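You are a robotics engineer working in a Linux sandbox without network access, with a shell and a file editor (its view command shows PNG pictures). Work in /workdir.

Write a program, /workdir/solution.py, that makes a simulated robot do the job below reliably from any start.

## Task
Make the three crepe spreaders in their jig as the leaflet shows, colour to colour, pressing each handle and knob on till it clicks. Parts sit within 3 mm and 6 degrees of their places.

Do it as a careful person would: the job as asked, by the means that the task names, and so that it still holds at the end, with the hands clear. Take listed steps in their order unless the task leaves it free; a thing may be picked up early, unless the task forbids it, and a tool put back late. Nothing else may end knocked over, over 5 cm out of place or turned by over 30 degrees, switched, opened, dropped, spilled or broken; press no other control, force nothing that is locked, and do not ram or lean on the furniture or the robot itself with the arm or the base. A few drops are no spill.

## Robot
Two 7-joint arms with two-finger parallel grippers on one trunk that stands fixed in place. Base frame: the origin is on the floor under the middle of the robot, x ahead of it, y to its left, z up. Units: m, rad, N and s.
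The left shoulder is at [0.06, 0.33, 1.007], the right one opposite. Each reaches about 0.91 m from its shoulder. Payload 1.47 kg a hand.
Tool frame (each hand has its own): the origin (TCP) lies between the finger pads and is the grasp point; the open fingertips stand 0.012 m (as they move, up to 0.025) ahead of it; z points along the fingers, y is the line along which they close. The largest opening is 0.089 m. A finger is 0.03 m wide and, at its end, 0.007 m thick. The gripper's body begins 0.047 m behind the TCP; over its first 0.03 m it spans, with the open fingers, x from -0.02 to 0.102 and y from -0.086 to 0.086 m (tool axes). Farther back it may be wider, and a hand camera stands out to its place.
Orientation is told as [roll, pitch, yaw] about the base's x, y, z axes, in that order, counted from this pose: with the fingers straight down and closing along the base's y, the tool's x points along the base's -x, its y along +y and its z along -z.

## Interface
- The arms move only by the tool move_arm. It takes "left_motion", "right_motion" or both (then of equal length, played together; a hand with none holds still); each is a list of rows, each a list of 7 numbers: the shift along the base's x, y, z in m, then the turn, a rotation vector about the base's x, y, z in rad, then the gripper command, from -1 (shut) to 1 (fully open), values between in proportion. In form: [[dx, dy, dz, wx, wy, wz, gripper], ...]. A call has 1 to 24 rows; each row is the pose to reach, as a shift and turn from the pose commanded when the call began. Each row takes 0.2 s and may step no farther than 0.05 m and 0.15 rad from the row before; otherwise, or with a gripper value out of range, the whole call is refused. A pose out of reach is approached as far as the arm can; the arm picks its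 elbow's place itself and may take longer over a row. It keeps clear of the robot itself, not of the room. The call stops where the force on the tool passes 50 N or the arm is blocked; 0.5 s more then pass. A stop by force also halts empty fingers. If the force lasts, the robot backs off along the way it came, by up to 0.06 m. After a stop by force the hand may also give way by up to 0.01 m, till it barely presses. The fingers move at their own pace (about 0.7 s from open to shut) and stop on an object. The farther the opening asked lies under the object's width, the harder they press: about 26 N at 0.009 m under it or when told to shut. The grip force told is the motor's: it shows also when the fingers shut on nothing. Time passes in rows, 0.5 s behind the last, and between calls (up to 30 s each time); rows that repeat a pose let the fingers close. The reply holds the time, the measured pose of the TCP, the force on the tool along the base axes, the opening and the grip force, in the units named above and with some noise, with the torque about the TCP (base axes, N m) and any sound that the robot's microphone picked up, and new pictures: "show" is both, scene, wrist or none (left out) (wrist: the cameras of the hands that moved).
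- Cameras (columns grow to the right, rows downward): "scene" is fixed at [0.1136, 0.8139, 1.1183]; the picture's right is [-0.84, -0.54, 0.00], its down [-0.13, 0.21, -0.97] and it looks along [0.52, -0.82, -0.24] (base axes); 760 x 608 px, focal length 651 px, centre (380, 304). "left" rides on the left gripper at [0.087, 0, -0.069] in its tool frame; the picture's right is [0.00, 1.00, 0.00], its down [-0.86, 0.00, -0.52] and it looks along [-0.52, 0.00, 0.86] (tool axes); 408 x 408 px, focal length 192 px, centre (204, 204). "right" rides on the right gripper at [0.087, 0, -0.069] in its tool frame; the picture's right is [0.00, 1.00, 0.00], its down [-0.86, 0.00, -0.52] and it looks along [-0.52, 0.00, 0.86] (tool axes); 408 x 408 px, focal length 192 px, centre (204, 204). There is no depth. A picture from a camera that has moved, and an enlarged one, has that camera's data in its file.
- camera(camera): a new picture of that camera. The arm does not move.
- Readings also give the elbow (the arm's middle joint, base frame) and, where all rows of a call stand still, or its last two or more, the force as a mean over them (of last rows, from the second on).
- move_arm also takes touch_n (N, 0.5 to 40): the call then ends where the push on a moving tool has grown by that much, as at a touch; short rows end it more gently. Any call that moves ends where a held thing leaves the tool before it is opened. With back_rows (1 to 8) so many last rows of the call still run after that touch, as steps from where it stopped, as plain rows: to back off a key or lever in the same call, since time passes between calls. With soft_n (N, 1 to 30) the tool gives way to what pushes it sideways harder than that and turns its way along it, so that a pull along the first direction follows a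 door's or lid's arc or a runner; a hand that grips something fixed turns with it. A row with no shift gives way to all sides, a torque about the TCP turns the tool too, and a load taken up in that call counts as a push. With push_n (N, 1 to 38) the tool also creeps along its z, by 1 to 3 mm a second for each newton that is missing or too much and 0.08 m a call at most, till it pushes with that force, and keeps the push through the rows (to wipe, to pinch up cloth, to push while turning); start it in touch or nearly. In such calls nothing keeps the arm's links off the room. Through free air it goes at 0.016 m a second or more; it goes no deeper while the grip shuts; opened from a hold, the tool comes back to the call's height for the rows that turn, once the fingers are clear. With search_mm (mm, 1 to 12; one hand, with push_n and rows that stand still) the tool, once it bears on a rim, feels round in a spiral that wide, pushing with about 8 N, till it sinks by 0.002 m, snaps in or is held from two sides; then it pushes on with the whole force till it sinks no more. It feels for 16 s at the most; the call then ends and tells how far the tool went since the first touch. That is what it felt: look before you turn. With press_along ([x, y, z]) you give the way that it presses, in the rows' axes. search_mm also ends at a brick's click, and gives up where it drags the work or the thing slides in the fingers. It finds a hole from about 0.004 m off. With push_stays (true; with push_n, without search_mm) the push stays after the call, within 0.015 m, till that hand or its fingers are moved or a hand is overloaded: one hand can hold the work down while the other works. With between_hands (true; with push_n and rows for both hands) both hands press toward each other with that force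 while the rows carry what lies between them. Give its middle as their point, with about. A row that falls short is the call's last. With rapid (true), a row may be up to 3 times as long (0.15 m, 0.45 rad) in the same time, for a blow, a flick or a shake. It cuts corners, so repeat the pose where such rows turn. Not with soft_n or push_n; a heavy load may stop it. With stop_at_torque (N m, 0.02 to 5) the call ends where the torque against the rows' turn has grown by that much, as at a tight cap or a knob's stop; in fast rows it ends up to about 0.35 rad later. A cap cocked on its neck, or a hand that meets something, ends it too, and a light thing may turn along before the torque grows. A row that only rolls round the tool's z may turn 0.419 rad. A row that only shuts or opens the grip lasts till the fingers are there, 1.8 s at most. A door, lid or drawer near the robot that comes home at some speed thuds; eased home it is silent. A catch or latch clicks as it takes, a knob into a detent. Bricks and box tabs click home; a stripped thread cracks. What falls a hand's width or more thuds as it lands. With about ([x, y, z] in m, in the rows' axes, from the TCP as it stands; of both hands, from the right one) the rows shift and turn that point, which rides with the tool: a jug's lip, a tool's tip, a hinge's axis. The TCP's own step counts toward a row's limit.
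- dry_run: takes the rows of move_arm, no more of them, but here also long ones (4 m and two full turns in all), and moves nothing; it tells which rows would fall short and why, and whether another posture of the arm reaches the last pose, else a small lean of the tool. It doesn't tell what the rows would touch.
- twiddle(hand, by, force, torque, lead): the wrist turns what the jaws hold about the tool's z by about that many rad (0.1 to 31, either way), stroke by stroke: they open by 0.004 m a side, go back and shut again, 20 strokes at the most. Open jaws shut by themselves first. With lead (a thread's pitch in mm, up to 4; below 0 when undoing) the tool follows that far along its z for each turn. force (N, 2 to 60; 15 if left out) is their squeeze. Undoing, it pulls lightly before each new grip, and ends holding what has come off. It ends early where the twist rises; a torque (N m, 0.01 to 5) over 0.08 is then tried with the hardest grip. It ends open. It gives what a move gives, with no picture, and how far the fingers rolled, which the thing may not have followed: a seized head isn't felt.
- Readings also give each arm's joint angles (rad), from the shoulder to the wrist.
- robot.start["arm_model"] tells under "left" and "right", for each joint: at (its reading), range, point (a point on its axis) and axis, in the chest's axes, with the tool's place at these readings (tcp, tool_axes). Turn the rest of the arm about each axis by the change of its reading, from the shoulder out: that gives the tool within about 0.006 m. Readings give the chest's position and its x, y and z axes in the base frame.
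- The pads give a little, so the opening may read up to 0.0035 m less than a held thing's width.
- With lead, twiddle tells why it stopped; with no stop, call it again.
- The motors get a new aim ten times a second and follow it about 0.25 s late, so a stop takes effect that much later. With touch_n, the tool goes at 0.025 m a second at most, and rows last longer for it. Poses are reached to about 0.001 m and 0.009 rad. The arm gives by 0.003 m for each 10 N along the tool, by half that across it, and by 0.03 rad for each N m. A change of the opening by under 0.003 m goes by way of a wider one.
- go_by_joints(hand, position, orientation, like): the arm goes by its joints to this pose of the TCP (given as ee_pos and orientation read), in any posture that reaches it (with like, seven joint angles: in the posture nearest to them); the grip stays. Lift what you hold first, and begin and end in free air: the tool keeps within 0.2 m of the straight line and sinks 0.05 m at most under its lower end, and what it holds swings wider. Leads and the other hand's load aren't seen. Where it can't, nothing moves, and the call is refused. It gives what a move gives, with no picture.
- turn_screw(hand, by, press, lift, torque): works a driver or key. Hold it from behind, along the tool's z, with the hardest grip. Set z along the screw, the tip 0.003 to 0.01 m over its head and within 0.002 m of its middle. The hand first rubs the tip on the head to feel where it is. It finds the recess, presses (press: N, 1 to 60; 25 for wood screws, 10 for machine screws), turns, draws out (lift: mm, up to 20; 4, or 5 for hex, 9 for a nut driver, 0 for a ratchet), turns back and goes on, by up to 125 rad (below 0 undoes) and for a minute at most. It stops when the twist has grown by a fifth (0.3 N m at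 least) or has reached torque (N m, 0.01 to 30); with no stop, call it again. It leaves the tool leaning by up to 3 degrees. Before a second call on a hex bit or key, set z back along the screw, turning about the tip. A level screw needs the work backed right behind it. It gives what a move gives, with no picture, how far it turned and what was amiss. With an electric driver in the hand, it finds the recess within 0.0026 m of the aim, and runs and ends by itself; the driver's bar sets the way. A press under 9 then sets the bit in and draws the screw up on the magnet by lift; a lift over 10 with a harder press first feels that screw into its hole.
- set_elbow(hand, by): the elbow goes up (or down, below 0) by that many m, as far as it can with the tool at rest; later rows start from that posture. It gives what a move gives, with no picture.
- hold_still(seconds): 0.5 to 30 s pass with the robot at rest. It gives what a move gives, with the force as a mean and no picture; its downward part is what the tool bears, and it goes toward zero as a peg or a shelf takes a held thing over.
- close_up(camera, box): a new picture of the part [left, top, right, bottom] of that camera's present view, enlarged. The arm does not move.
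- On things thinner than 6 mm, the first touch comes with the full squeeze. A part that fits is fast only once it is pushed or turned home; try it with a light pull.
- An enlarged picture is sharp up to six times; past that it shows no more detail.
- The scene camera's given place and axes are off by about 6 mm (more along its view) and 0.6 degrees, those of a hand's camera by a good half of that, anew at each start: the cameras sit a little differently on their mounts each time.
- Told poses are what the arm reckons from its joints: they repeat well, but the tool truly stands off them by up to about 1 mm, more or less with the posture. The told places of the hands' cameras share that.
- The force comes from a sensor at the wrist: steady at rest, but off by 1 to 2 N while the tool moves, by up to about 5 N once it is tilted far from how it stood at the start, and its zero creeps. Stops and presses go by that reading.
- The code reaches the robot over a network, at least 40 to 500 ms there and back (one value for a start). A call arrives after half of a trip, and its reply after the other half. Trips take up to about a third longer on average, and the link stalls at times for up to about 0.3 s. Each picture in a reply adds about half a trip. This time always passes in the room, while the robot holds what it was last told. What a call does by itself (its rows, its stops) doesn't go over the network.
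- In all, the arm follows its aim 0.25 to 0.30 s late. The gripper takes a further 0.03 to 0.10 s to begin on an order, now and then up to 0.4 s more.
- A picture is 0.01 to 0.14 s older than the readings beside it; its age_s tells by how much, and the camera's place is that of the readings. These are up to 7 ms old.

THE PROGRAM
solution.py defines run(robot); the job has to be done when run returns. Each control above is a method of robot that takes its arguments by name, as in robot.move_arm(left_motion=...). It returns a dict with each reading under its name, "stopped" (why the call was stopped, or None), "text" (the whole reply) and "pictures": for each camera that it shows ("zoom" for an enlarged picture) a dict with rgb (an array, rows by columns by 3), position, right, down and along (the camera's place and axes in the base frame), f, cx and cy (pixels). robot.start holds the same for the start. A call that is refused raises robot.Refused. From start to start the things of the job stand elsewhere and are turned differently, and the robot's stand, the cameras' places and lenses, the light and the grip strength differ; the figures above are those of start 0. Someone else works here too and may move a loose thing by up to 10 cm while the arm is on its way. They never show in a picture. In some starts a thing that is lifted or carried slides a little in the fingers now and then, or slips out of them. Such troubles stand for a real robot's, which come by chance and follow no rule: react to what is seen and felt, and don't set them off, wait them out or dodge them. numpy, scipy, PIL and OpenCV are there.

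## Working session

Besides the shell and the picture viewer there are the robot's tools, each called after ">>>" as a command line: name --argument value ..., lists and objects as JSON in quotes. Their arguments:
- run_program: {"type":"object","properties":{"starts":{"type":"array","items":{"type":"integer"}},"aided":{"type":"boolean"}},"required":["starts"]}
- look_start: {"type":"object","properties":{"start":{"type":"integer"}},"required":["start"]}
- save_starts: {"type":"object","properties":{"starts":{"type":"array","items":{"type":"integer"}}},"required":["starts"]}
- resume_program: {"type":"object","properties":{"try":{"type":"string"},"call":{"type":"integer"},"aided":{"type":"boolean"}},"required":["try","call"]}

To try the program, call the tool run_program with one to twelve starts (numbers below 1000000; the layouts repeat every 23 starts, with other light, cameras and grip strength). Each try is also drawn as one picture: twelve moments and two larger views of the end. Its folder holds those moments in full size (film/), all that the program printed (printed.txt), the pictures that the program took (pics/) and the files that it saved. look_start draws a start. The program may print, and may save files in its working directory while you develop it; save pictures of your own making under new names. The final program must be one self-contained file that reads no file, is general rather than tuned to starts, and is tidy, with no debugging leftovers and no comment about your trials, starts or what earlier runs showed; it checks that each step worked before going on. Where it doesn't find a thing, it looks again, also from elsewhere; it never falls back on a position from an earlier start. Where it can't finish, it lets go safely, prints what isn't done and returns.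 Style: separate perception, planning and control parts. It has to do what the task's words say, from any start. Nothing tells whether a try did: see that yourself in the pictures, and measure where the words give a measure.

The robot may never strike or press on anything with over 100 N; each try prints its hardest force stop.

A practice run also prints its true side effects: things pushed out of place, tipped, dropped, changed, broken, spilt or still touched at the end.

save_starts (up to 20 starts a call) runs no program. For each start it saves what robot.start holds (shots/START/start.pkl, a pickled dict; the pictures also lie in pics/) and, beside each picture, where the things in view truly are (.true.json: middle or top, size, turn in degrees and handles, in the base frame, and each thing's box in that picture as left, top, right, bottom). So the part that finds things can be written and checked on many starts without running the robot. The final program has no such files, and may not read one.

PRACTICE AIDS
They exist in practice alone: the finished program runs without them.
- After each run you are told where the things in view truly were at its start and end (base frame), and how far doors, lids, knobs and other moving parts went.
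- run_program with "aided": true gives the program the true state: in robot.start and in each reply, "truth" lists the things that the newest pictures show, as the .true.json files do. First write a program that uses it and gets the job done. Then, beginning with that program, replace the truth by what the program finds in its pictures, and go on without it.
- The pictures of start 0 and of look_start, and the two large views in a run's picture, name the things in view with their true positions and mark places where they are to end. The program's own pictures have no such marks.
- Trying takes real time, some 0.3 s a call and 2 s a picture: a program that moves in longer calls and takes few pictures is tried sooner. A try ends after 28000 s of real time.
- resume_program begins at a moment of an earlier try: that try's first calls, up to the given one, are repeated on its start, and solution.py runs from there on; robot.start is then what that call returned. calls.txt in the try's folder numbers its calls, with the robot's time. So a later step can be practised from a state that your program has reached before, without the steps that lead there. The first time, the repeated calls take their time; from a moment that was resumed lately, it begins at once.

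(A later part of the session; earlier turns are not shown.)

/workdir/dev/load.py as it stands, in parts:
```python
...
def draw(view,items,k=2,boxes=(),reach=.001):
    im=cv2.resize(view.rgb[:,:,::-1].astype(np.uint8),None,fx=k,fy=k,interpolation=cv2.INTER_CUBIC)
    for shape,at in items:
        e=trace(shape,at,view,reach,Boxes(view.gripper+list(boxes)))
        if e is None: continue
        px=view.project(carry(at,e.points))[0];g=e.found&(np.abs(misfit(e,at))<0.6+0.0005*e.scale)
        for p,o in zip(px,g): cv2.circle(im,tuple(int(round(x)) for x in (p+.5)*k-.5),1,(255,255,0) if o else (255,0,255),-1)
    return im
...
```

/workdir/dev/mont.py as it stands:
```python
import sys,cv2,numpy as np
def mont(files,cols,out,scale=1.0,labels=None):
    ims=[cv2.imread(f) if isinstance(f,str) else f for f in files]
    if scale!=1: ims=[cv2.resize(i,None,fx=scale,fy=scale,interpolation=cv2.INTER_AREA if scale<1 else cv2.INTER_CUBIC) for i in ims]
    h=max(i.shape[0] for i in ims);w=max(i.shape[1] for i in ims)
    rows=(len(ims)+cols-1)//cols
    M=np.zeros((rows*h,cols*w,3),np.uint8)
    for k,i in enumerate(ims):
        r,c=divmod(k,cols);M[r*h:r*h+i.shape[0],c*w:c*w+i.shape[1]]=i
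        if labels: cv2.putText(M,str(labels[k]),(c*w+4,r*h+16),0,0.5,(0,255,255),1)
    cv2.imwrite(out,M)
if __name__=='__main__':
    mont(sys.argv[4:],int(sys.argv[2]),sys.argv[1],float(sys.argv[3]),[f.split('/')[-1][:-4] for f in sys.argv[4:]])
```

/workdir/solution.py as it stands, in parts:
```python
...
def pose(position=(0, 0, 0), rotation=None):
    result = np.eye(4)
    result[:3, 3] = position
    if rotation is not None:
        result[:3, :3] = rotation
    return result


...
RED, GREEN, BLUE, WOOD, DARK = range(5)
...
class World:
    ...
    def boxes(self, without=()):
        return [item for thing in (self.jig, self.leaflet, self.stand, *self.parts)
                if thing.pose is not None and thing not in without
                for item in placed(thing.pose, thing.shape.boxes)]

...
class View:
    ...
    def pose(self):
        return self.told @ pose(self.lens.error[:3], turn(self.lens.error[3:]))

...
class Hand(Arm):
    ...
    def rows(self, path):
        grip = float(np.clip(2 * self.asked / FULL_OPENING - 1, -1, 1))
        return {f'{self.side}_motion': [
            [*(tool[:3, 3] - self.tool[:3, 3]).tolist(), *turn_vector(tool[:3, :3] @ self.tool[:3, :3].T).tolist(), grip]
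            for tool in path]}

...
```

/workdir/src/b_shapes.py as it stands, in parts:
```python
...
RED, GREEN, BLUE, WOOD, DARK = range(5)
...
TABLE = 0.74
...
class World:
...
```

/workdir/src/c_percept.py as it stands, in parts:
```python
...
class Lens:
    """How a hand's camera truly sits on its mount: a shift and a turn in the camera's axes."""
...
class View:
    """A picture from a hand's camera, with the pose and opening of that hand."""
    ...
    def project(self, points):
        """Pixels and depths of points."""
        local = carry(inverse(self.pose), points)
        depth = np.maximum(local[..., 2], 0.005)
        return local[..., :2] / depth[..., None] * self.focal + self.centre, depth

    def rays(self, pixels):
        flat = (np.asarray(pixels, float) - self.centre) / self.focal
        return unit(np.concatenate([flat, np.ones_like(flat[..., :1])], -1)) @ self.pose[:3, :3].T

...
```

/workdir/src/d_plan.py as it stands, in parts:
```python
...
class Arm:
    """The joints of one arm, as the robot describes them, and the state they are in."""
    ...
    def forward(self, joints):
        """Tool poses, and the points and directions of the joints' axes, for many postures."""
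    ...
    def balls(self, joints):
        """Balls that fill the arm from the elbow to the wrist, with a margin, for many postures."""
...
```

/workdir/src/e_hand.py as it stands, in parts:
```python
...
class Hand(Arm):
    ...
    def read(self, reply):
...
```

```bash
cd /workdir && export OMP_NUM_THREADS=1 OPENBLAS_NUM_THREADS=1 && cat > dev/vw.py <<'EOF'
exec(open('/workdir/dev/load.py').read())
def loadviews(run):
    D=pickle.load(open(glob.glob(f'/workdir/runs/{run}*/views.pkl')[0],'rb'))
    out=[]
    for d in D:
        l=Lens();l.error=d['lens'].copy()
        v=View(d['picture'],l,d['tool'],d['opening']);v.d=d;out.append(v)
    return out
def world_at(v):
    w=World()
    for t in (w.jig,w.leaflet,w.stand,*w.parts): t.pose=v.d['poses'][str(t)]
    return w
def thing(w,name): return next(t for t in (w.jig,w.leaflet,w.stand,*w.parts) if str(t)==name)
def truth(v,name):
    T=v.d['truth'];T=T['things'] if isinstance(T,dict) and 'things' in T else T
    c,k=name.split();n={'red':'short','green':'medium','blue':'long'}[c]
    nm=f'{c} handle knob' if k=='knob' else f'{n} spreader {k}'
    return next((t for t in T if t['name']==nm),None)
def bgr(v,k=1): return cv2.resize(v.rgb[:,:,::-1].astype(np.uint8),None,fx=k,fy=k,interpolation=cv2.INTER_CUBIC)
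EOF
cat > /tmp/a.py <<'EOF'
exec(open('/workdir/dev/vw.py').read())
V=loadviews('007')
ims=[]
for i in (28,29,30,31):
    v=V[i];w=world_at(V[i+2 if i<30 else i]);h=w.handles[GREEN];b=w.bars[GREEN]
    print(v.rgb.shape,v.focal, truth(v,'green handle'))
    if i%2: ims.append(bgr(v,816/v.rgb.shape[0]))
    else: ims.append(bgr(v,2))
cv2.imwrite('/tmp/o.png',np.vstack([np.hstack(ims[:2]),np.hstack(ims[2:])]))
EOF
python3 /tmp/a.py
```

```text
(408, 408, 3) 192.3 {'name': 'medium spreader handle', 'centre': [0.64, -0.025, 0.859], 'size': [0.015, 0.015, 0.162], 'yaw': -48.0, 'tilt': 0, 'foot_top_z': [0.778, 0.94]}
(408, 408, 3) 1153.9 {'name': 'medium spreader handle', 'centre': [0.641, -0.025, 0.859], 'size': [0.015, 0.015, 0.162], 'yaw': -48.0, 'tilt': 0, 'foot_top_z': [0.778, 0.94]}
(408, 408, 3) 192.3 {'name': 'medium spreader handle', 'centre': [0.641, -0.026, 0.86], 'size': [0.015, 0.015, 0.162], 'yaw': -48.0, 'tilt': 1, 'foot_top_z': [0.779, 0.941]}
(408, 408, 3) 1153.9 {'name': 'medium spreader handle', 'centre': [0.641, -0.026, 0.86], 'size': [0.015, 0.015, 0.162], 'yaw': -48.0, 'tilt': 1, 'foot_top_z': [0.779, 0.941]}
```

View /tmp/o.png

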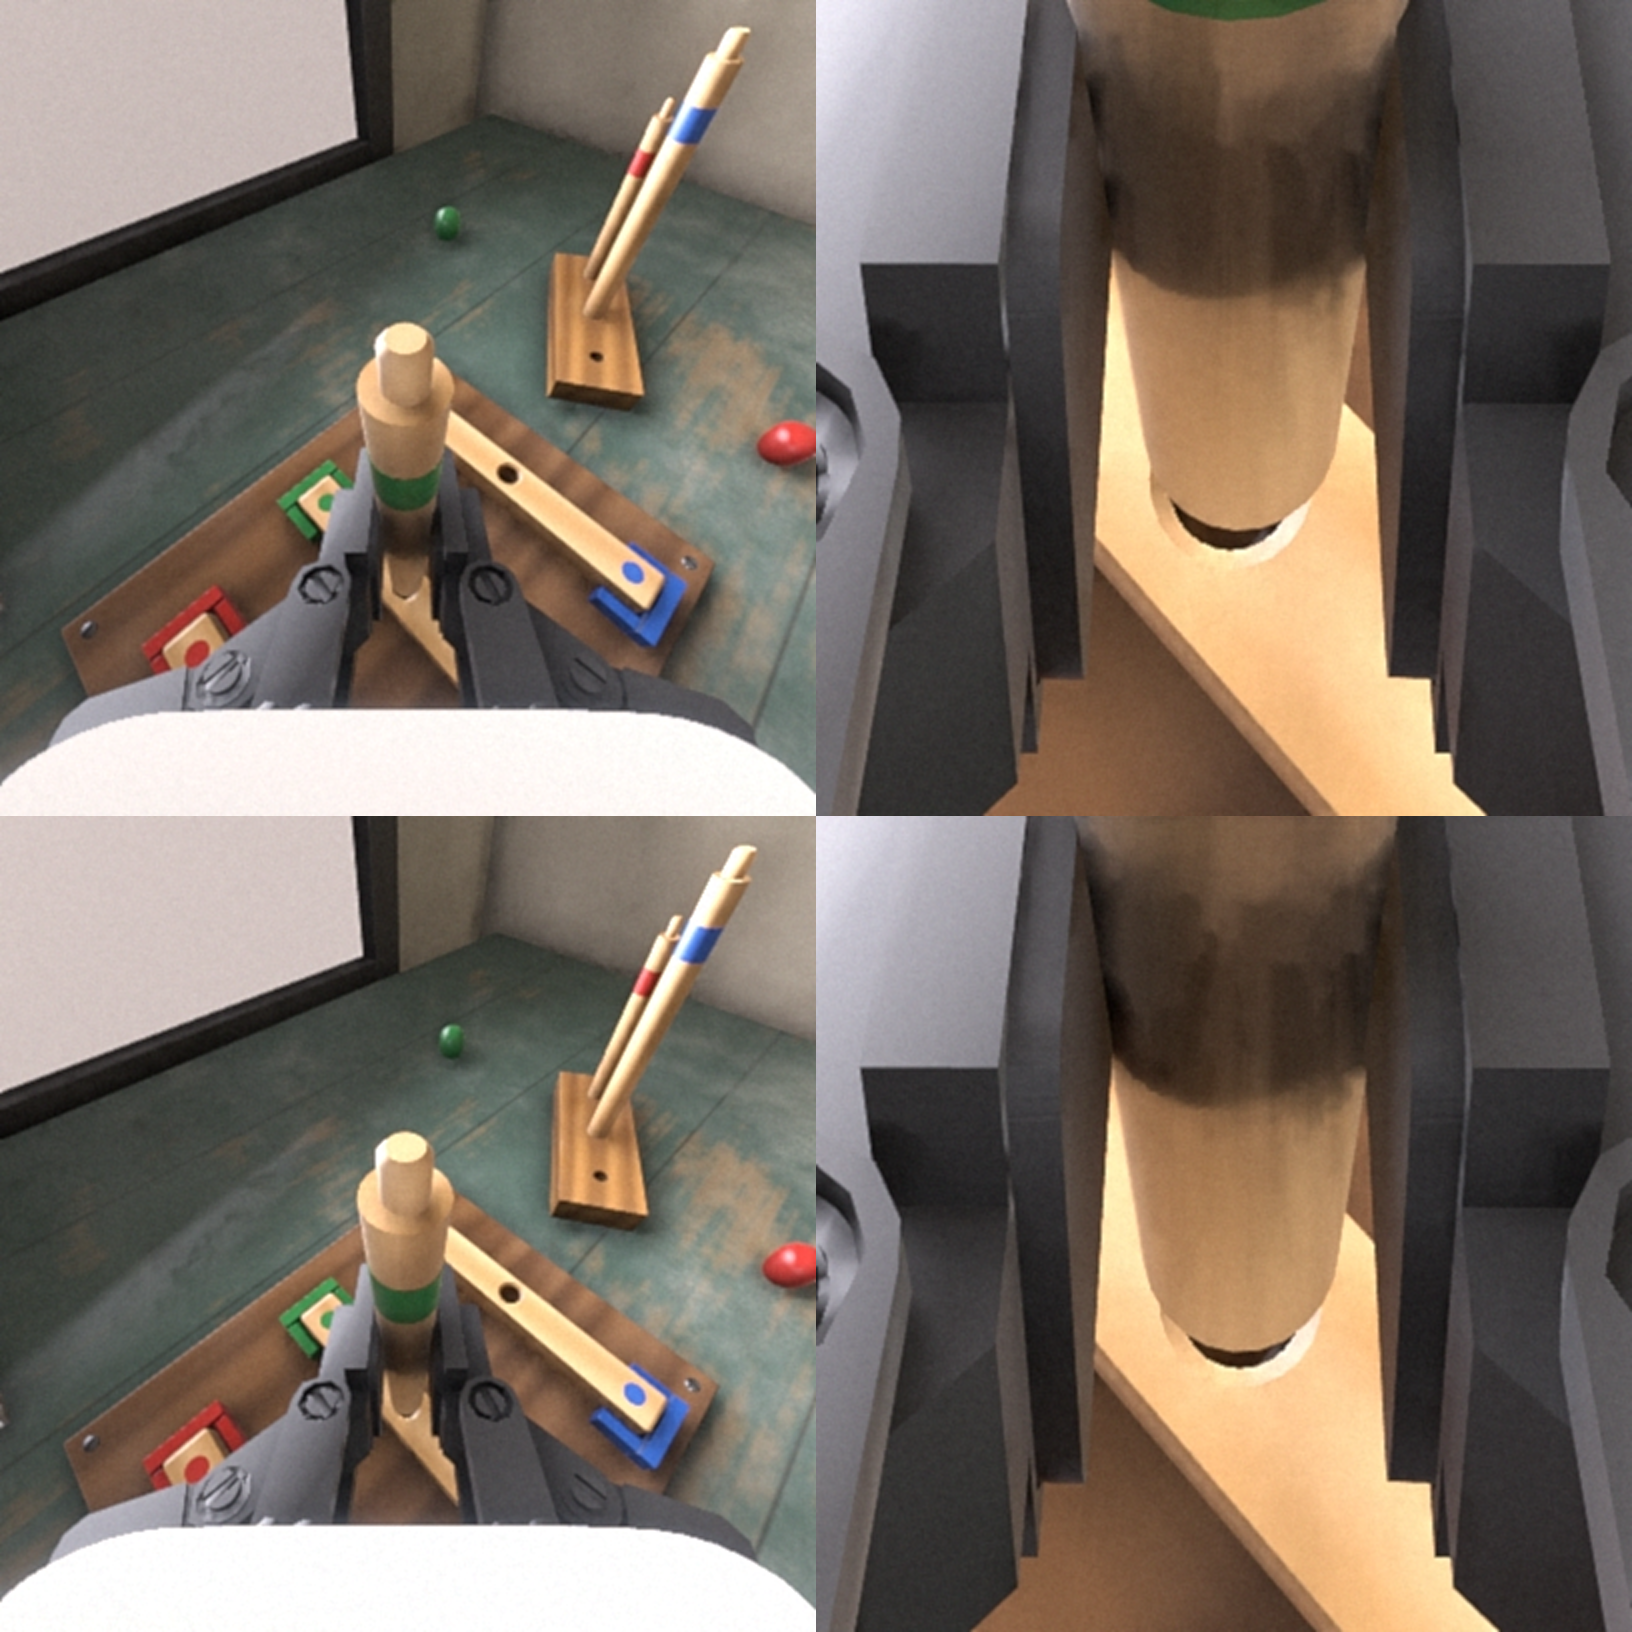

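```bash
cd /workdir && sed -n 148,160p runs/007_start2/calls.txt | cut -c1-200; cat > /tmp/exp1.py <<'EOF'
import numpy as np
np.set_printoptions(precision=4, suppress=True, linewidth=250)
def run(robot):
    def tr(r):
        T=r.get('truth') or []
        T=T['things'] if isinstance(T,dict) else T
        return [(t['name'],t['centre'],t['tilt']) for t in T if t['name'].startswith('medium')]
    def mv(rows,**k):
        r=robot.move_arm(left_motion=rows,**k)
        print(k,rows[-1][:3],'\n  ',r['time'],r['left_ee_pos'],r['left_orientation'],r['left_ft_force'],r['left_wrist_torque'],r['stopped'],tr(r) if 'show' in k else '')
        print('   TEXT',[l for l in r['text'].split('\n') if not l.startswith(('left_','right_','chest','time'))])
        return r
    print(robot.start['left_ee_pos'], list(robot.start.keys()))
    mv([[0,0,-.0025*k,0,0,0,-1] for k in range(1,3)],touch_n=3)
    mv([[0,0,0,0,0,0,-1]]*3,push_n=14,search_mm=3,press_along=[0,0,-1],show='wrist')
    mv([[0,0,0,0,0,0,-1]]*2,show='wrist')
EOF
cp /tmp/exp1.py solution.py
```

```text
148 284.5 s move_arm
149 287.0 s move_arm
150 287.9 s move_arm
151 288.2 s close_up
152 289.6 s move_arm
153 290.5 s move_arm
154 291.4 s move_arm
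155 293.3 s move_arm
156 294.2 s move_arm
157 295.8 s move_arm
158 296.6 s move_arm
159 297.7 s move_arm
160 298.6 s move_arm
```

>>> resume_program --try "007_start2" --call 154 --aided true

```text
start 2: the program ran to its end; ended at 298 s after 3 calls; force stops 2, the hardest at 50 N; side effects: medium handle is still touched; picture: runs/008_start2/film.png
truly, at the start (base frame, m): short spreader bar middle [0.416, 0.223, 0.75], turned -158.0 degrees; medium spreader bar middle [0.529, 0.136, 0.75], turned 152.0 degrees; long spreader bar middle [0.684, 0.219, 0.75], turned -48.0 degrees; short spreader handle middle [0.706, -0.326, 0.821], turned -58.0 degrees; red handle knob middle [0.524, -0.27, 0.755], turned -98.0 degrees; medium spreader handle middle [0.653, -0.241, 0.831], turned -58.0 degrees; green handle knob middle [0.863, -0.309, 0.755], turned 131.0 degrees; long spreader handle middle [0.679, -0.283, 0.841], turned -58.0 degrees; blue handle knob middle [0.393, -0.391, 0.755], turned 173.0 degrees; handle stand middle [0.679, -0.283, 0.751], turned -58.0 degrees
truly, at the end (base frame, m): short spreader bar middle [0.64, 0.06, 0.762], turned 90.0 degrees; medium spreader bar middle [0.639, -0.025, 0.762], turned 90.0 degrees; long spreader bar middle [0.64, -0.11, 0.762], turned -90.0 degrees; short spreader handle middle [0.706, -0.326, 0.821], turned -58.0 degrees; red handle knob middle [0.524, -0.27, 0.755], turned -98.0 degrees; medium spreader handle middle [0.639, -0.026, 0.841], turned -47.0 degrees; green handle knob middle [0.863, -0.309, 0.755], turned 131.0 degrees; long spreader handle middle [0.68, -0.283, 0.841], turned -58.0 degrees; blue handle knob middle [0.393, -0.391, 0.755], turned 173.0 degrees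; handle stand middle [0.68, -0.283, 0.751], turned -58.0 degrees; spreader leaflet middle [0.887, 0.341, 0.873], turned -91.0 degrees
[0.6346, -0.0209, 0.8687] ['stopped', 'text', 'time', 'left_ee_pos', 'left_orientation', 'left_ft_force', 'left_wrist_torque', 'left_width', 'left_grasp_force', 'left_joint angles', 'left_elbow', 'right_ee_pos', 'right_orientation', 'right_ft_force', 'right_wrist_torque', 'right_width', 'right_grasp_force', 'right_joint angles', 'right_elbow', "left joints allow a turn about the tool's z of", 'chest position', 'chest axes', 'hardest press of base, trunk or arm so far', 'stops so far', 'truth', 'pictures', 'arm_model']
{'touch_n': 3} [0, 0, -0.005] 
   292.5 [0.6342, -0.0212, 0.8635] [0.019, 1.163, 2.386] [-0.3, -1.9, 0.9] [0.21, 0.09, 0.24] None 
   TEXT ["left joints allow a turn about the tool's z of: [5.061, -5.585]", 'hardest press of base, trunk or arm so far: 44 N', 'stops so far: 9, the hardest at 50 N']
{'push_n': 14, 'search_mm': 3, 'press_along': [0, 0, -1], 'show': 'wrist'} [0, 0, 0] 
   296.2 [0.6336, -0.0208, 0.8508] [-0.012, 1.163, 2.36] [0.3, -1.6, 2.1] [0.23, 0.09, 0.2] stopped in row 3 (left hand): it sank and bears again, or is held from two sides; the commanded pose is now the measured one [('medium spreader bar', [0.639, -0.025, 0.762], 0), ('medium spreader handle', [0.639, -0.026, 0.841], 0)]
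   TEXT ["left joints allow a turn about the tool's z of: [5.061, -5.411]", 'the left tool went since the first touch: [-0.0007, 0.0005, -0.0114]', 'heard: snap', 'hardest press of base, trunk or arm so far: 44 N', 'stops so far: 9, the hardest at 50 N', 'stopped in row 3 (left hand): it sank and bears again, or is held from two sides; the commanded pose is now the measured one']
{'show': 'wrist'} [0, 0, 0] 
   297.4 [0.6336, -0.0206, 0.8508] [-0.01, 1.162, 2.361] [-0.4, -2.0, 1.7] [0.19, 0.07, 0.25] None [('medium spreader bar', [0.639, -0.025, 0.762], 0), ('medium spreader handle', [0.639, -0.026, 0.841], 0)]
   TEXT ["left joints allow a turn about the tool's z of: [5.061, -5.411]", 'hardest press of base, trunk or arm so far: 44 N', 'stops so far: 9, the hardest at 50 N']
```

```bash
cd /workdir && ls runs && python3 - <<'EOF'
s=open('/tmp/exp1.py').read()
s=s.replace("mv([[0,0,-.0025*k,0,0,0,-1] for k in range(1,3)],touch_n=3)","mv([[0.002,0.002,-.0015*k,0,0,0,-1] for k in range(1,3)],touch_n=3)").replace("search_mm=3","search_mm=5")
open('/workdir/solution.py','w').write(s)
EOF
export OMP_NUM_THREADS=1 OPENBLAS_NUM_THREADS=1; cat > /tmp/a.py <<'EOF'
exec(open('/workdir/dev/vw.py').read())
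V=loadviews('007')
ims=[]
for i in (57,58,59):
    v=V[i];w=world_at(v);h=w.handles[BLUE];t=truth(v,'blue handle')
    print(t)
    T=pose(np.array(t['centre'])-h.middle)
    ims.append(draw(v,[(h.shape,T)],k=2,boxes=w.boxes([h]),reach=.002))
ims.append(draw(V[26],[(w.handles[GREEN].shape,pose(np.array(truth(V[26],'green handle')['centre'])-w.handles[GREEN].middle))],k=2,reach=.002))
cv2.imwrite('/tmp/o.png',np.vstack([np.hstack(ims[:2]),np.hstack(ims[2:])]))
EOF
python3 /tmp/a.py
```

```text
002_start1
004_start0
005_start0
006_start0
007_start2
008_start2
{'name': 'long spreader handle', 'centre': [0.68, -0.283, 0.841], 'size': [0.017, 0.017, 0.182], 'yaw': -58.0, 'tilt': 0, 'foot_top_z': [0.75, 0.932]}
{'name': 'long spreader handle', 'centre': [0.68, -0.283, 0.881], 'size': [0.017, 0.017, 0.182], 'yaw': -58.0, 'tilt': 0, 'foot_top_z': [0.79, 0.972]}
{'name': 'long spreader handle', 'centre': [0.614, -0.11, 0.895], 'size': [0.017, 0.017, 0.182], 'yaw': -38.0, 'tilt': 1, 'foot_top_z': [0.804, 0.986]}
```

>>> resume_program --try "007_start2" --call 154 --aided true

```text
start 2: the program ran to its end; ended at 298 s after 3 calls; force stops 0; side effects: medium handle is still touched; picture: runs/009_start2/film.png
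truly, at the start (base frame, m): short spreader bar middle [0.416, 0.223, 0.75], turned -158.0 degrees; medium spreader bar middle [0.529, 0.136, 0.75], turned 152.0 degrees; long spreader bar middle [0.684, 0.219, 0.75], turned -48.0 degrees; short spreader handle middle [0.706, -0.326, 0.821], turned -58.0 degrees; red handle knob middle [0.524, -0.27, 0.755], turned -98.0 degrees; medium spreader handle middle [0.653, -0.241, 0.831], turned -58.0 degrees; green handle knob middle [0.863, -0.309, 0.755], turned 131.0 degrees; long spreader handle middle [0.679, -0.283, 0.841], turned -58.0 degrees; blue handle knob middle [0.393, -0.391, 0.755], turned 173.0 degrees; handle stand middle [0.679, -0.283, 0.751], turned -58.0 degrees
truly, at the end (base frame, m): short spreader bar middle [0.64, 0.06, 0.762], turned 90.0 degrees; medium spreader bar middle [0.641, -0.024, 0.762], turned 90.0 degrees; long spreader bar middle [0.64, -0.11, 0.762], turned -90.0 degrees; short spreader handle middle [0.706, -0.326, 0.821], turned -58.0 degrees; red handle knob middle [0.524, -0.27, 0.755], turned -98.0 degrees; medium spreader handle middle [0.641, -0.024, 0.841], turned -48.0 degrees; green handle knob middle [0.863, -0.309, 0.755], turned 131.0 degrees; long spreader handle middle [0.68, -0.283, 0.841], turned -58.0 degrees; blue handle knob middle [0.393, -0.391, 0.755], turned 173.0 degrees; handle stand middle [0.68, -0.283, 0.751], turned -58.0 degrees; spreader leaflet middle [0.887, 0.341, 0.873], turned -91.0 degrees
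[0.6346, -0.0209, 0.8687] ['stopped', 'text', 'time', 'left_ee_pos', 'left_orientation', 'left_ft_force', 'left_wrist_torque', 'left_width', 'left_grasp_force', 'left_joint angles', 'left_elbow', 'right_ee_pos', 'right_orientation', 'right_ft_force', 'right_wrist_torque', 'right_width', 'right_grasp_force', 'right_joint angles', 'right_elbow', "left joints allow a turn about the tool's z of", 'chest position', 'chest axes', 'hardest press of base, trunk or arm so far', 'stops so far', 'truth', 'pictures', 'arm_model']
{'touch_n': 3} [0.002, 0.002, -0.003] 
   292.5 [0.6372, -0.0192, 0.8656] [0.019, 1.163, 2.384] [-0.3, -2.0, 0.8] [0.2, 0.08, 0.25] None 
   TEXT ["left joints allow a turn about the tool's z of: [5.061, -5.585]", 'hardest press of base, trunk or arm so far: 44 N', 'stops so far: 9, the hardest at 50 N']
{'push_n': 14, 'search_mm': 5, 'press_along': [0, 0, -1], 'show': 'wrist'} [0, 0, 0] 
   296.2 [0.6352, -0.0191, 0.8509] [0.007, 1.166, 2.372] [-0.5, -2.0, 1.7] [0.19, 0.04, 0.18] stopped in row 3 (left hand): it sank and bears again, or is held from two sides; the commanded pose is now the measured one [('medium spreader bar', [0.641, -0.024, 0.762], 0), ('medium spreader handle', [0.641, -0.024, 0.841], 0)]
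   TEXT ["left joints allow a turn about the tool's z of: [5.061, -5.411]", 'the left tool went since the first touch: [-0.0018, 0.0003, -0.0113]', 'heard: snap', 'hardest press of base, trunk or arm so far: 44 N', 'stops so far: 9, the hardest at 50 N', 'stopped in row 3 (left hand): it sank and bears again, or is held from two sides; the commanded pose is now the measured one']
{'show': 'wrist'} [0, 0, 0] 
   297.4 [0.6352, -0.0191, 0.851] [0.009, 1.166, 2.374] [-0.7, -2.1, 1.4] [0.19, 0.03, 0.22] None [('medium spreader bar', [0.641, -0.024, 0.762], 0), ('medium spreader handle', [0.641, -0.024, 0.841], 0)]
   TEXT ["left joints allow a turn about the tool's z of: [5.061, -5.411]", 'hardest press of base, trunk or arm so far: 44 N', 'stops so far: 9, the hardest at 50 N']
```

View /tmp/o.png

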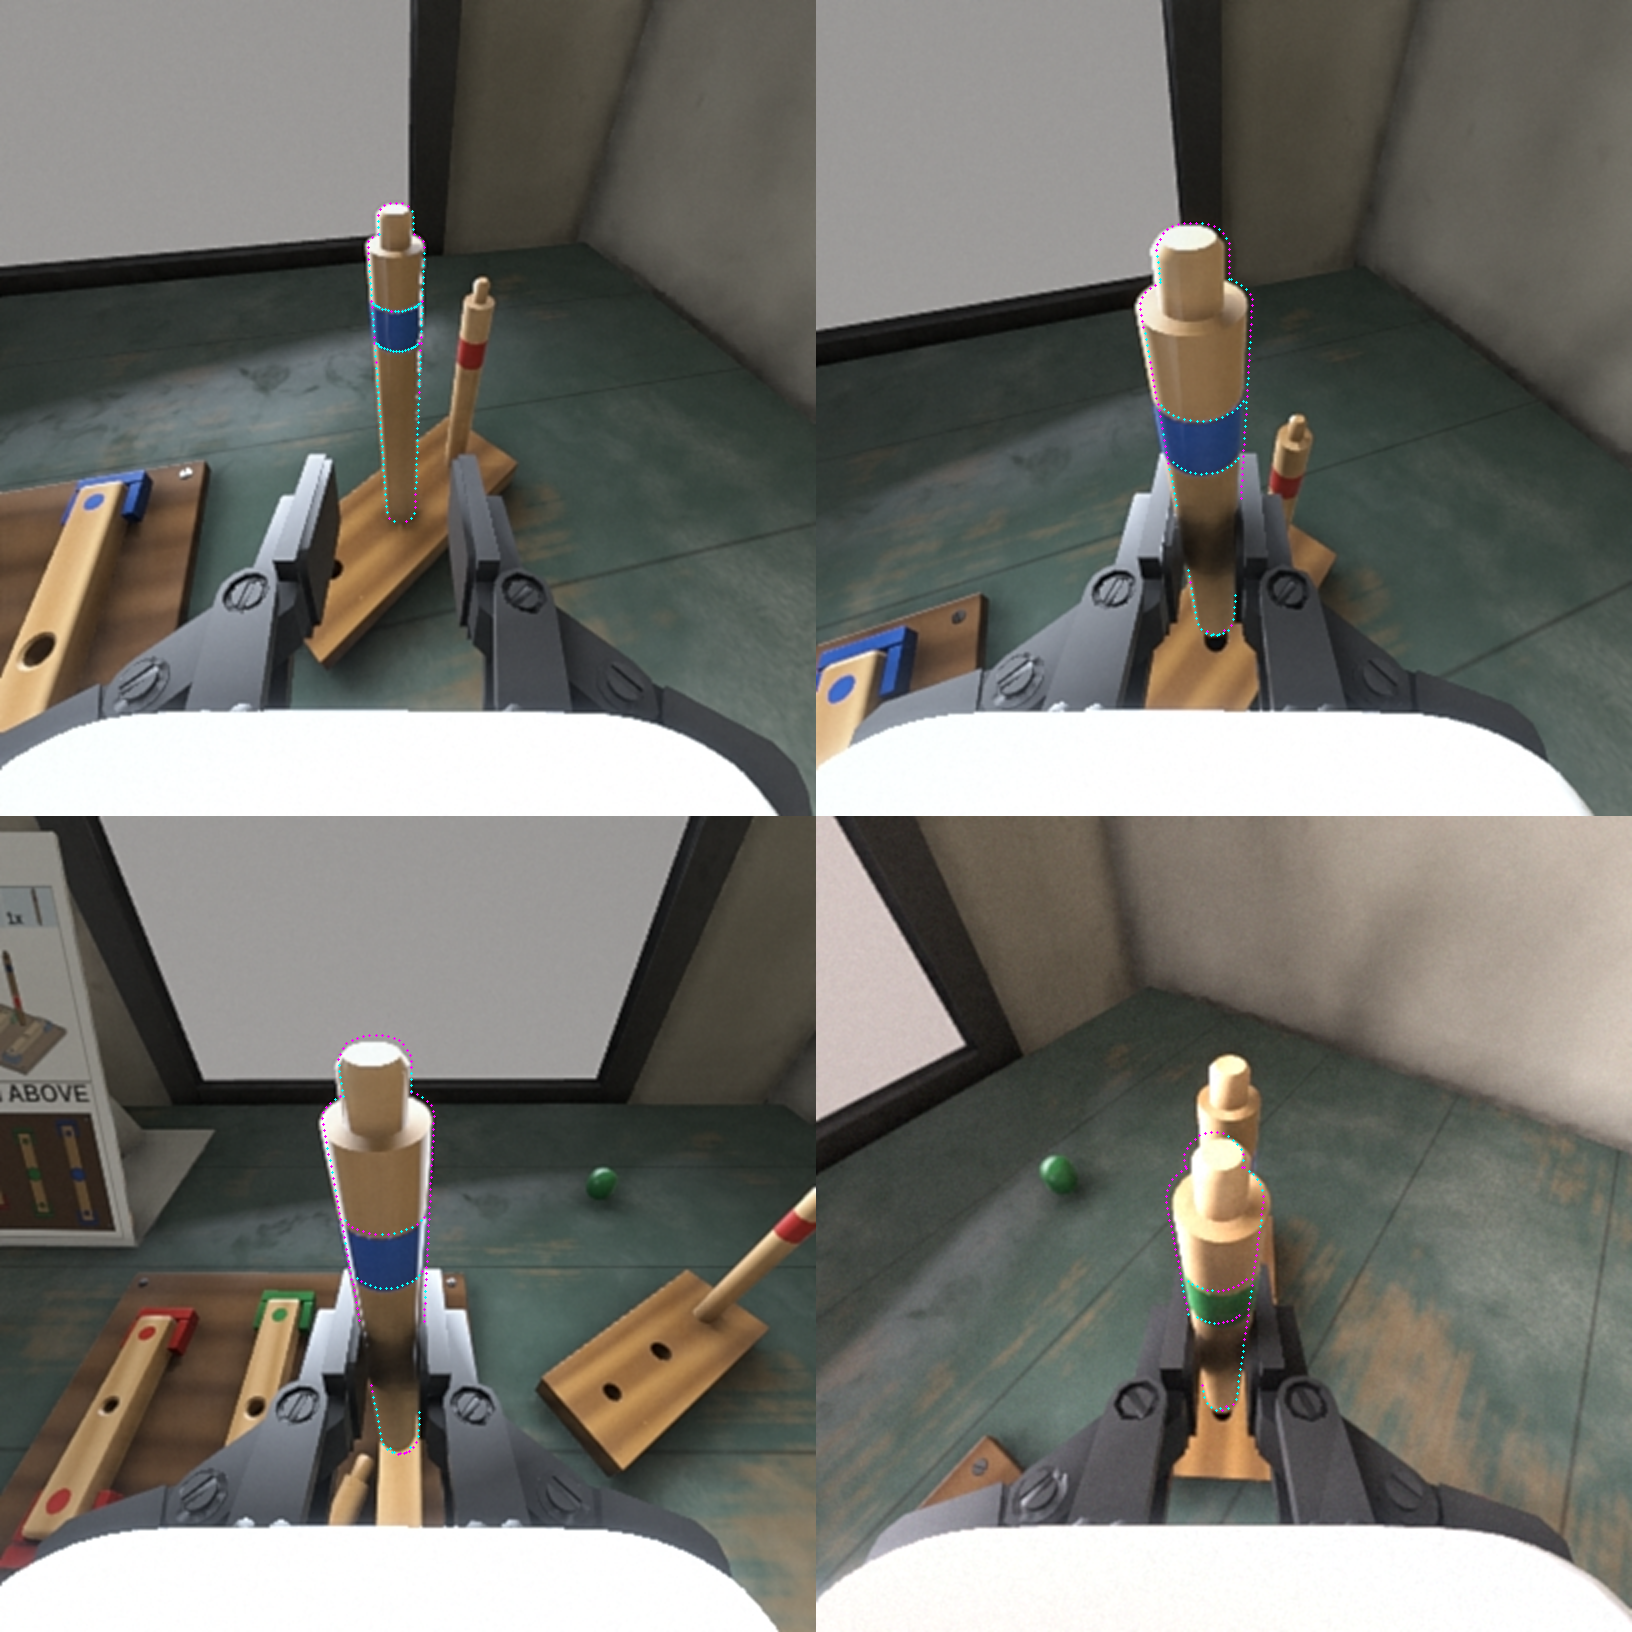

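```bash
cd /workdir && export OMP_NUM_THREADS=1 OPENBLAS_NUM_THREADS=1; cat > /tmp/a.py <<'EOF'
exec(open('/workdir/dev/vw.py').read())
V=loadviews('007')
def onz(v,px,z=TABLE):
    r=v.rays(np.array([px],float))[0];e=v.pose[:3,3];return e+r*(z-e[2])/r[2]
print(onz(V[26],(167,86)),onz(V[26],(407,168)))
print(onz(V[57],(291,121)),onz(V[57],(407,207)))
print(onz(V[58],(272,133)),onz(V[58],(407,232)))
s=pickle.load(open('/workdir/shots/2/start.pkl','rb'))
a=Arm(s,'right')
for q in ([-0.73,0.93,0.69,0.88,0.59,1.65,-1.73],[-0.73,0.92,0.67,0.91,0.58,1.63,-1.71],[-1.63,0.78,1.68,2.16,-0.7,0.39,-0.18],[-1.62,0.8,1.71,2.14,-0.71,0.44,-0.17]):
    q=np.array([q]);T,P,A=a.forward(q);print(T[0,:3,3]);print(P[0].round(3));print(A[0].round(2)); print(a.balls(q)[0].round(3))
# start poses of the right arm over layouts: elbow/wrist min y
for n in range(23):
    s=pickle.load(open(f'/workdir/shots/{n}/start.pkl','rb'));a=Arm(s,'right');b=a.balls(a.zero[None])[0]
    print(n,s['right_ee_pos'],s['left_ee_pos'],(b[:,1]-b[:,3]).min().round(3),s['pictures']['scene']['position'],s['chest position'])
EOF
python3 /tmp/a.py
```

```text
[ 1.0376 -0.6176  0.74  ] [ 0.4741 -0.6281  0.74  ]
[ 1.047  -0.6201  0.74  ] [ 0.7052 -0.6357  0.74  ]
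[ 1.0474 -0.6183  0.74  ] [ 0.6894 -0.6329  0.74  ]
[ 0.6995 -0.3778  1.0704]
[[ 0.06  -0.33   1.007]
 [ 0.06  -0.33   1.007]
 [ 0.235 -0.487  1.182]
 [ 0.276 -0.478  1.15 ]
 [ 0.606 -0.591  1.183]
 [ 0.606 -0.591  1.183]
 [ 0.688 -0.513  1.133]]
[[ 0.    0.    1.  ]
 [ 0.67  0.75 -0.  ]
 [ 0.6  -0.53  0.6 ]
 [ 0.23  0.83  0.51]
 [ 0.97 -0.21 -0.1 ]
 [ 0.18  0.4   0.9 ]
 [ 0.07  0.91 -0.42]]
[[ 0.681 -0.601  1.173  0.06 ]
 [ 0.611 -0.581  1.206  0.068]
 [ 0.602 -0.601  1.161  0.068]
 [ 0.54  -0.576  1.19   0.08 ]
 [ 0.473 -0.562  1.196  0.08 ]
 [ 0.407 -0.547  1.203  0.08 ]
 [ 0.34  -0.533  1.209  0.08 ]
 [ 0.276 -0.478  1.15   0.095]]
[ 0.6997 -0.3805  1.0571]
[[ 0.06  -0.33   1.007]
 [ 0.06  -0.33   1.007]
 [ 0.234 -0.486  1.184]
 [ 0.274 -0.478  1.152]
 [ 0.606 -0.589  1.177]
 [ 0.606 -0.589  1.177]
 [ 0.688 -0.514  1.123]]
[[ 0.    0.    1.  ]
 [ 0.67  0.75  0.  ]
 [ 0.59 -0.53  0.61]
 [ 0.24  0.84  0.49]
 [ 0.97 -0.21 -0.12]
 [ 0.2   0.42  0.89]
 [ 0.08  0.89 -0.44]]
[[ 0.681 -0.601  1.166  0.06 ]
 [ 0.611 -0.579  1.199  0.068]
 [ 0.601 -0.6    1.155  0.068]
 [ 0.54  -0.575  1.185  0.08 ]
 [ 0.473 -0.56   1.194  0.08 ]
 [ 0.407 -0.546  1.202  0.08 ]
 [ 0.34  -0.532  1.21   0.08 ]
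 [ 0.274 -0.478  1.152  0.095]]
[ 0.6431 -0.3364  1.0479]
[[ 0.06  -0.33   1.007]
 [ 0.06  -0.33   1.007]
 [ 0.048 -0.536  1.215]
 [ 0.1   -0.535  1.219]
 [ 0.432 -0.44   1.155]
 [ 0.432 -0.44   1.155]
 [ 0.545 -0.392  1.147]]
[[ 0.    0.    1.  ]
 [ 1.   -0.06  0.  ]
 [-0.04 -0.7   0.71]
 [-0.07  0.71  0.7 ]
 [ 0.85  0.41 -0.33]
 [-0.39  0.91  0.13]
 [ 0.65  0.37 -0.66]]
[[ 0.482 -0.427  1.211  0.06 ]
 [ 0.423 -0.418  1.158  0.068]
 [ 0.442 -0.463  1.152  0.068]
 [ 0.374 -0.468  1.178  0.08 ]
 [ 0.316 -0.496  1.2    0.08 ]
 [ 0.257 -0.524  1.223  0.08 ]
 [ 0.199 -0.552  1.246  0.08 ]
 [ 0.1   -0.535  1.219  0.095]]
[ 0.6419 -0.3276  1.0572]
[[ 0.06  -0.33   1.007]
 [ 0.06  -0.33   1.007]
 [ 0.05  -0.54   1.211]
 [ 0.102 -0.538  1.216]
 [ 0.434 -0.436  1.166]
 [ 0.434 -0.436  1.166]
 [ 0.546 -0.385  1.157]]
[[ 0.    0.    1.  ]
 [ 1.   -0.05  0.  ]
 [-0.03 -0.72  0.7 ]
 [-0.1   0.7   0.71]
 [ 0.86  0.43 -0.29]
 [-0.41  0.9   0.12]
 [ 0.64  0.38 -0.67]]
[[ 0.484 -0.421  1.222  0.06 ]
 [ 0.424 -0.414  1.169  0.068]
 [ 0.445 -0.459  1.163  0.068]
 [ 0.376 -0.465  1.186  0.08 ]
 [ 0.317 -0.495  1.206  0.08 ]
 [ 0.259 -0.524  1.226  0.08 ]
 [ 0.2   -0.553  1.246  0.08 ]
 [ 0.102 -0.538  1.216  0.095]]
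0 [0.2288, -0.5707, 1.0309] [0.385, 0.0718, 1.0708] -0.63 [0.1136 0.8139 1.1183] [-0.0001, 0.0002, 1.0071]
1 [0.5579, -0.3348, 0.9886] [0.3754, 0.1113, 1.0719] -0.588 [0.0206 1.0771 1.2326] [-0.0001, 0.0, 1.007]
2 [0.4395, -0.2407, 1.0133] [0.4461, 0.1226, 1.0013] -0.614 [0.3393 1.3482 1.1299] [-0.0, -0.0003, 1.0069]
3 [0.4329, -0.1645, 1.0654] [0.4106, 0.2127, 1.039] -0.516 [0.0142 0.9296 1.1565] [0.0, 0.0, 1.007]
4 [0.4389, -0.1463, 1.0008] [0.4253, 0.1829, 1.0527] -0.488 [-0.0328  0.7809  1.0898] [-0.0, 0.0, 1.007]
5 [0.4335, -0.1623, 1.0513] [0.4019, 0.2289, 1.0738] -0.516 [0.1048 0.8262 1.2462] [-0.0001, -0.0, 1.0069]
6 [0.3709, -0.2767, 1.0912] [0.4843, 0.0884, 1.0194] -0.612 [0.3282 1.2296 1.1863] [0.0001, -0.0, 1.0069]
7 [0.4343, -0.1629, 1.0695] [0.4099, 0.2141, 1.0357] -0.513 [-0.0433  0.7314  1.1481] [0.0, -0.0001, 1.007]
8 [0.4449, -0.1263, 1.0575] [0.4678, 0.1948, 0.9944] -0.433 [-0.0041  1.3214  1.2286] [-0.0, 0.0, 1.007]
9 [0.4395, -0.1464, 1.0605] [0.3987, 0.2351, 1.0594] -0.497 [0.1848 1.2292 1.4811] [0.0, 0.0001, 1.007]
10 [0.4342, -0.1602, 1.0244] [0.4089, 0.2154, 1.0678] -0.508 [0.1072 1.0213 1.0734] [0.0, -0.0001, 1.007]
11 [0.4082, -0.2181, 1.064] [0.4161, 0.2026, 1.0817] -0.567 [0.4619 0.9341 1.2658] [0.0001, -0.0002, 1.007]
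12 [0.3754, -0.1124, 1.073] [0.462, 0.2067, 0.9897] -0.466 [0.4257 1.0852 1.2638] [-0.0001, 0.0001, 1.0069]
13 [0.439, -0.1461, 0.9918] [0.4271, 0.178, 1.0588] -0.486 [0.0143 0.8796 1.1511] [-0.0001, 0.0001, 1.007]
14 [0.4407, -0.1395, 0.9919] [0.5026, 0.1825, 0.987] -0.46 [0.3466 0.983  1.2885] [0.0001, 0.0, 1.0072]
15 [0.2439, -0.5588, 1.0408] [0.5434, 0.087, 1.0033] -0.619 [-0.062   0.7054  1.1988] [-0.0001, -0.0, 1.0069]
16 [0.2543, -0.5503, 1.0174] [0.4443, 0.1323, 1.0234] -0.61 [0.1948 1.2033 1.2105] [0.0, -0.0001, 1.007]
17 [0.4864, -0.0869, 1.0588] [0.3857, 0.2553, 1.0916] -0.395 [0.0338 0.9964 1.1063] [-0.0001, -0.0, 1.0069]
18 [0.3813, -0.0893, 1.0855] [0.4283, 0.1767, 1.0535] -0.449 [0.1765 0.8129 1.2609] [-0.0, -0.0, 1.0068]
19 [0.4011, -0.2305, 1.0885] [0.3741, 0.1179, 1.0901] -0.575 [0.2551 0.8118 1.2158] [0.0002, -0.0, 1.0071]
20 [0.2389, -0.5628, 1.09] [0.4564, 0.0756, 1.0462] -0.623 [0.3249 0.8668 1.2999] [0.0, -0.0001, 1.0071]
21 [0.3646, -0.1435, 1.0896] [0.4262, 0.1804, 1.0257] -0.504 [0.1078 1.2253 1.4082] [0.0, 0.0, 1.0071]
22 [0.3672, -0.1342, 1.0767] [0.425, 0.1831, 1.0356] -0.501 [0.0637 1.1864 1.3648] [-0.0, 0.0, 1.0069]
```

```bash
cd /workdir && export OMP_NUM_THREADS=1 OPENBLAS_NUM_THREADS=1; cat > /tmp/b.py <<'EOF'
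exec(open('/workdir/dev/load.py').read())
ims=[]
for n in range(0,24):
    s=pickle.load(open(f'/workdir/shots/{n}/start.pkl','rb'))
    v=View(s['pictures']['scene'],Lens(),pose((0,0,5)),0.08)
    im=np.ascontiguousarray(v.rgb[:,:,::-1].astype(np.uint8))
    for y,c in ((-0.7,(0,255,255)),(-0.8,(255,0,255))):
        px=v.project(np.array([[x,y,TABLE] for x in np.linspace(0.3,1.1,9)]))[0]
        for p in px: cv2.circle(im,tuple(int(x) for x in p),2,c,-1)
    for x,c in ((1.0,(255,255,0)),):
        px=v.project(np.array([[x,y,TABLE] for y in np.linspace(-.7,.5,13)]))[0]
        for p in px: cv2.circle(im,tuple(int(x) for x in p),2,c,-1)
    im=im[130:430,180:680].copy();cv2.putText(im,str(n),(5,20),0,.7,(0,0,255),2);ims.append(im)
cv2.imwrite('/tmp/o.png',np.vstack([np.hstack(ims[k:k+4]) for k in range(0,24,4)]))
EOF
python3 /tmp/b.py
```

```text
(no output)
```

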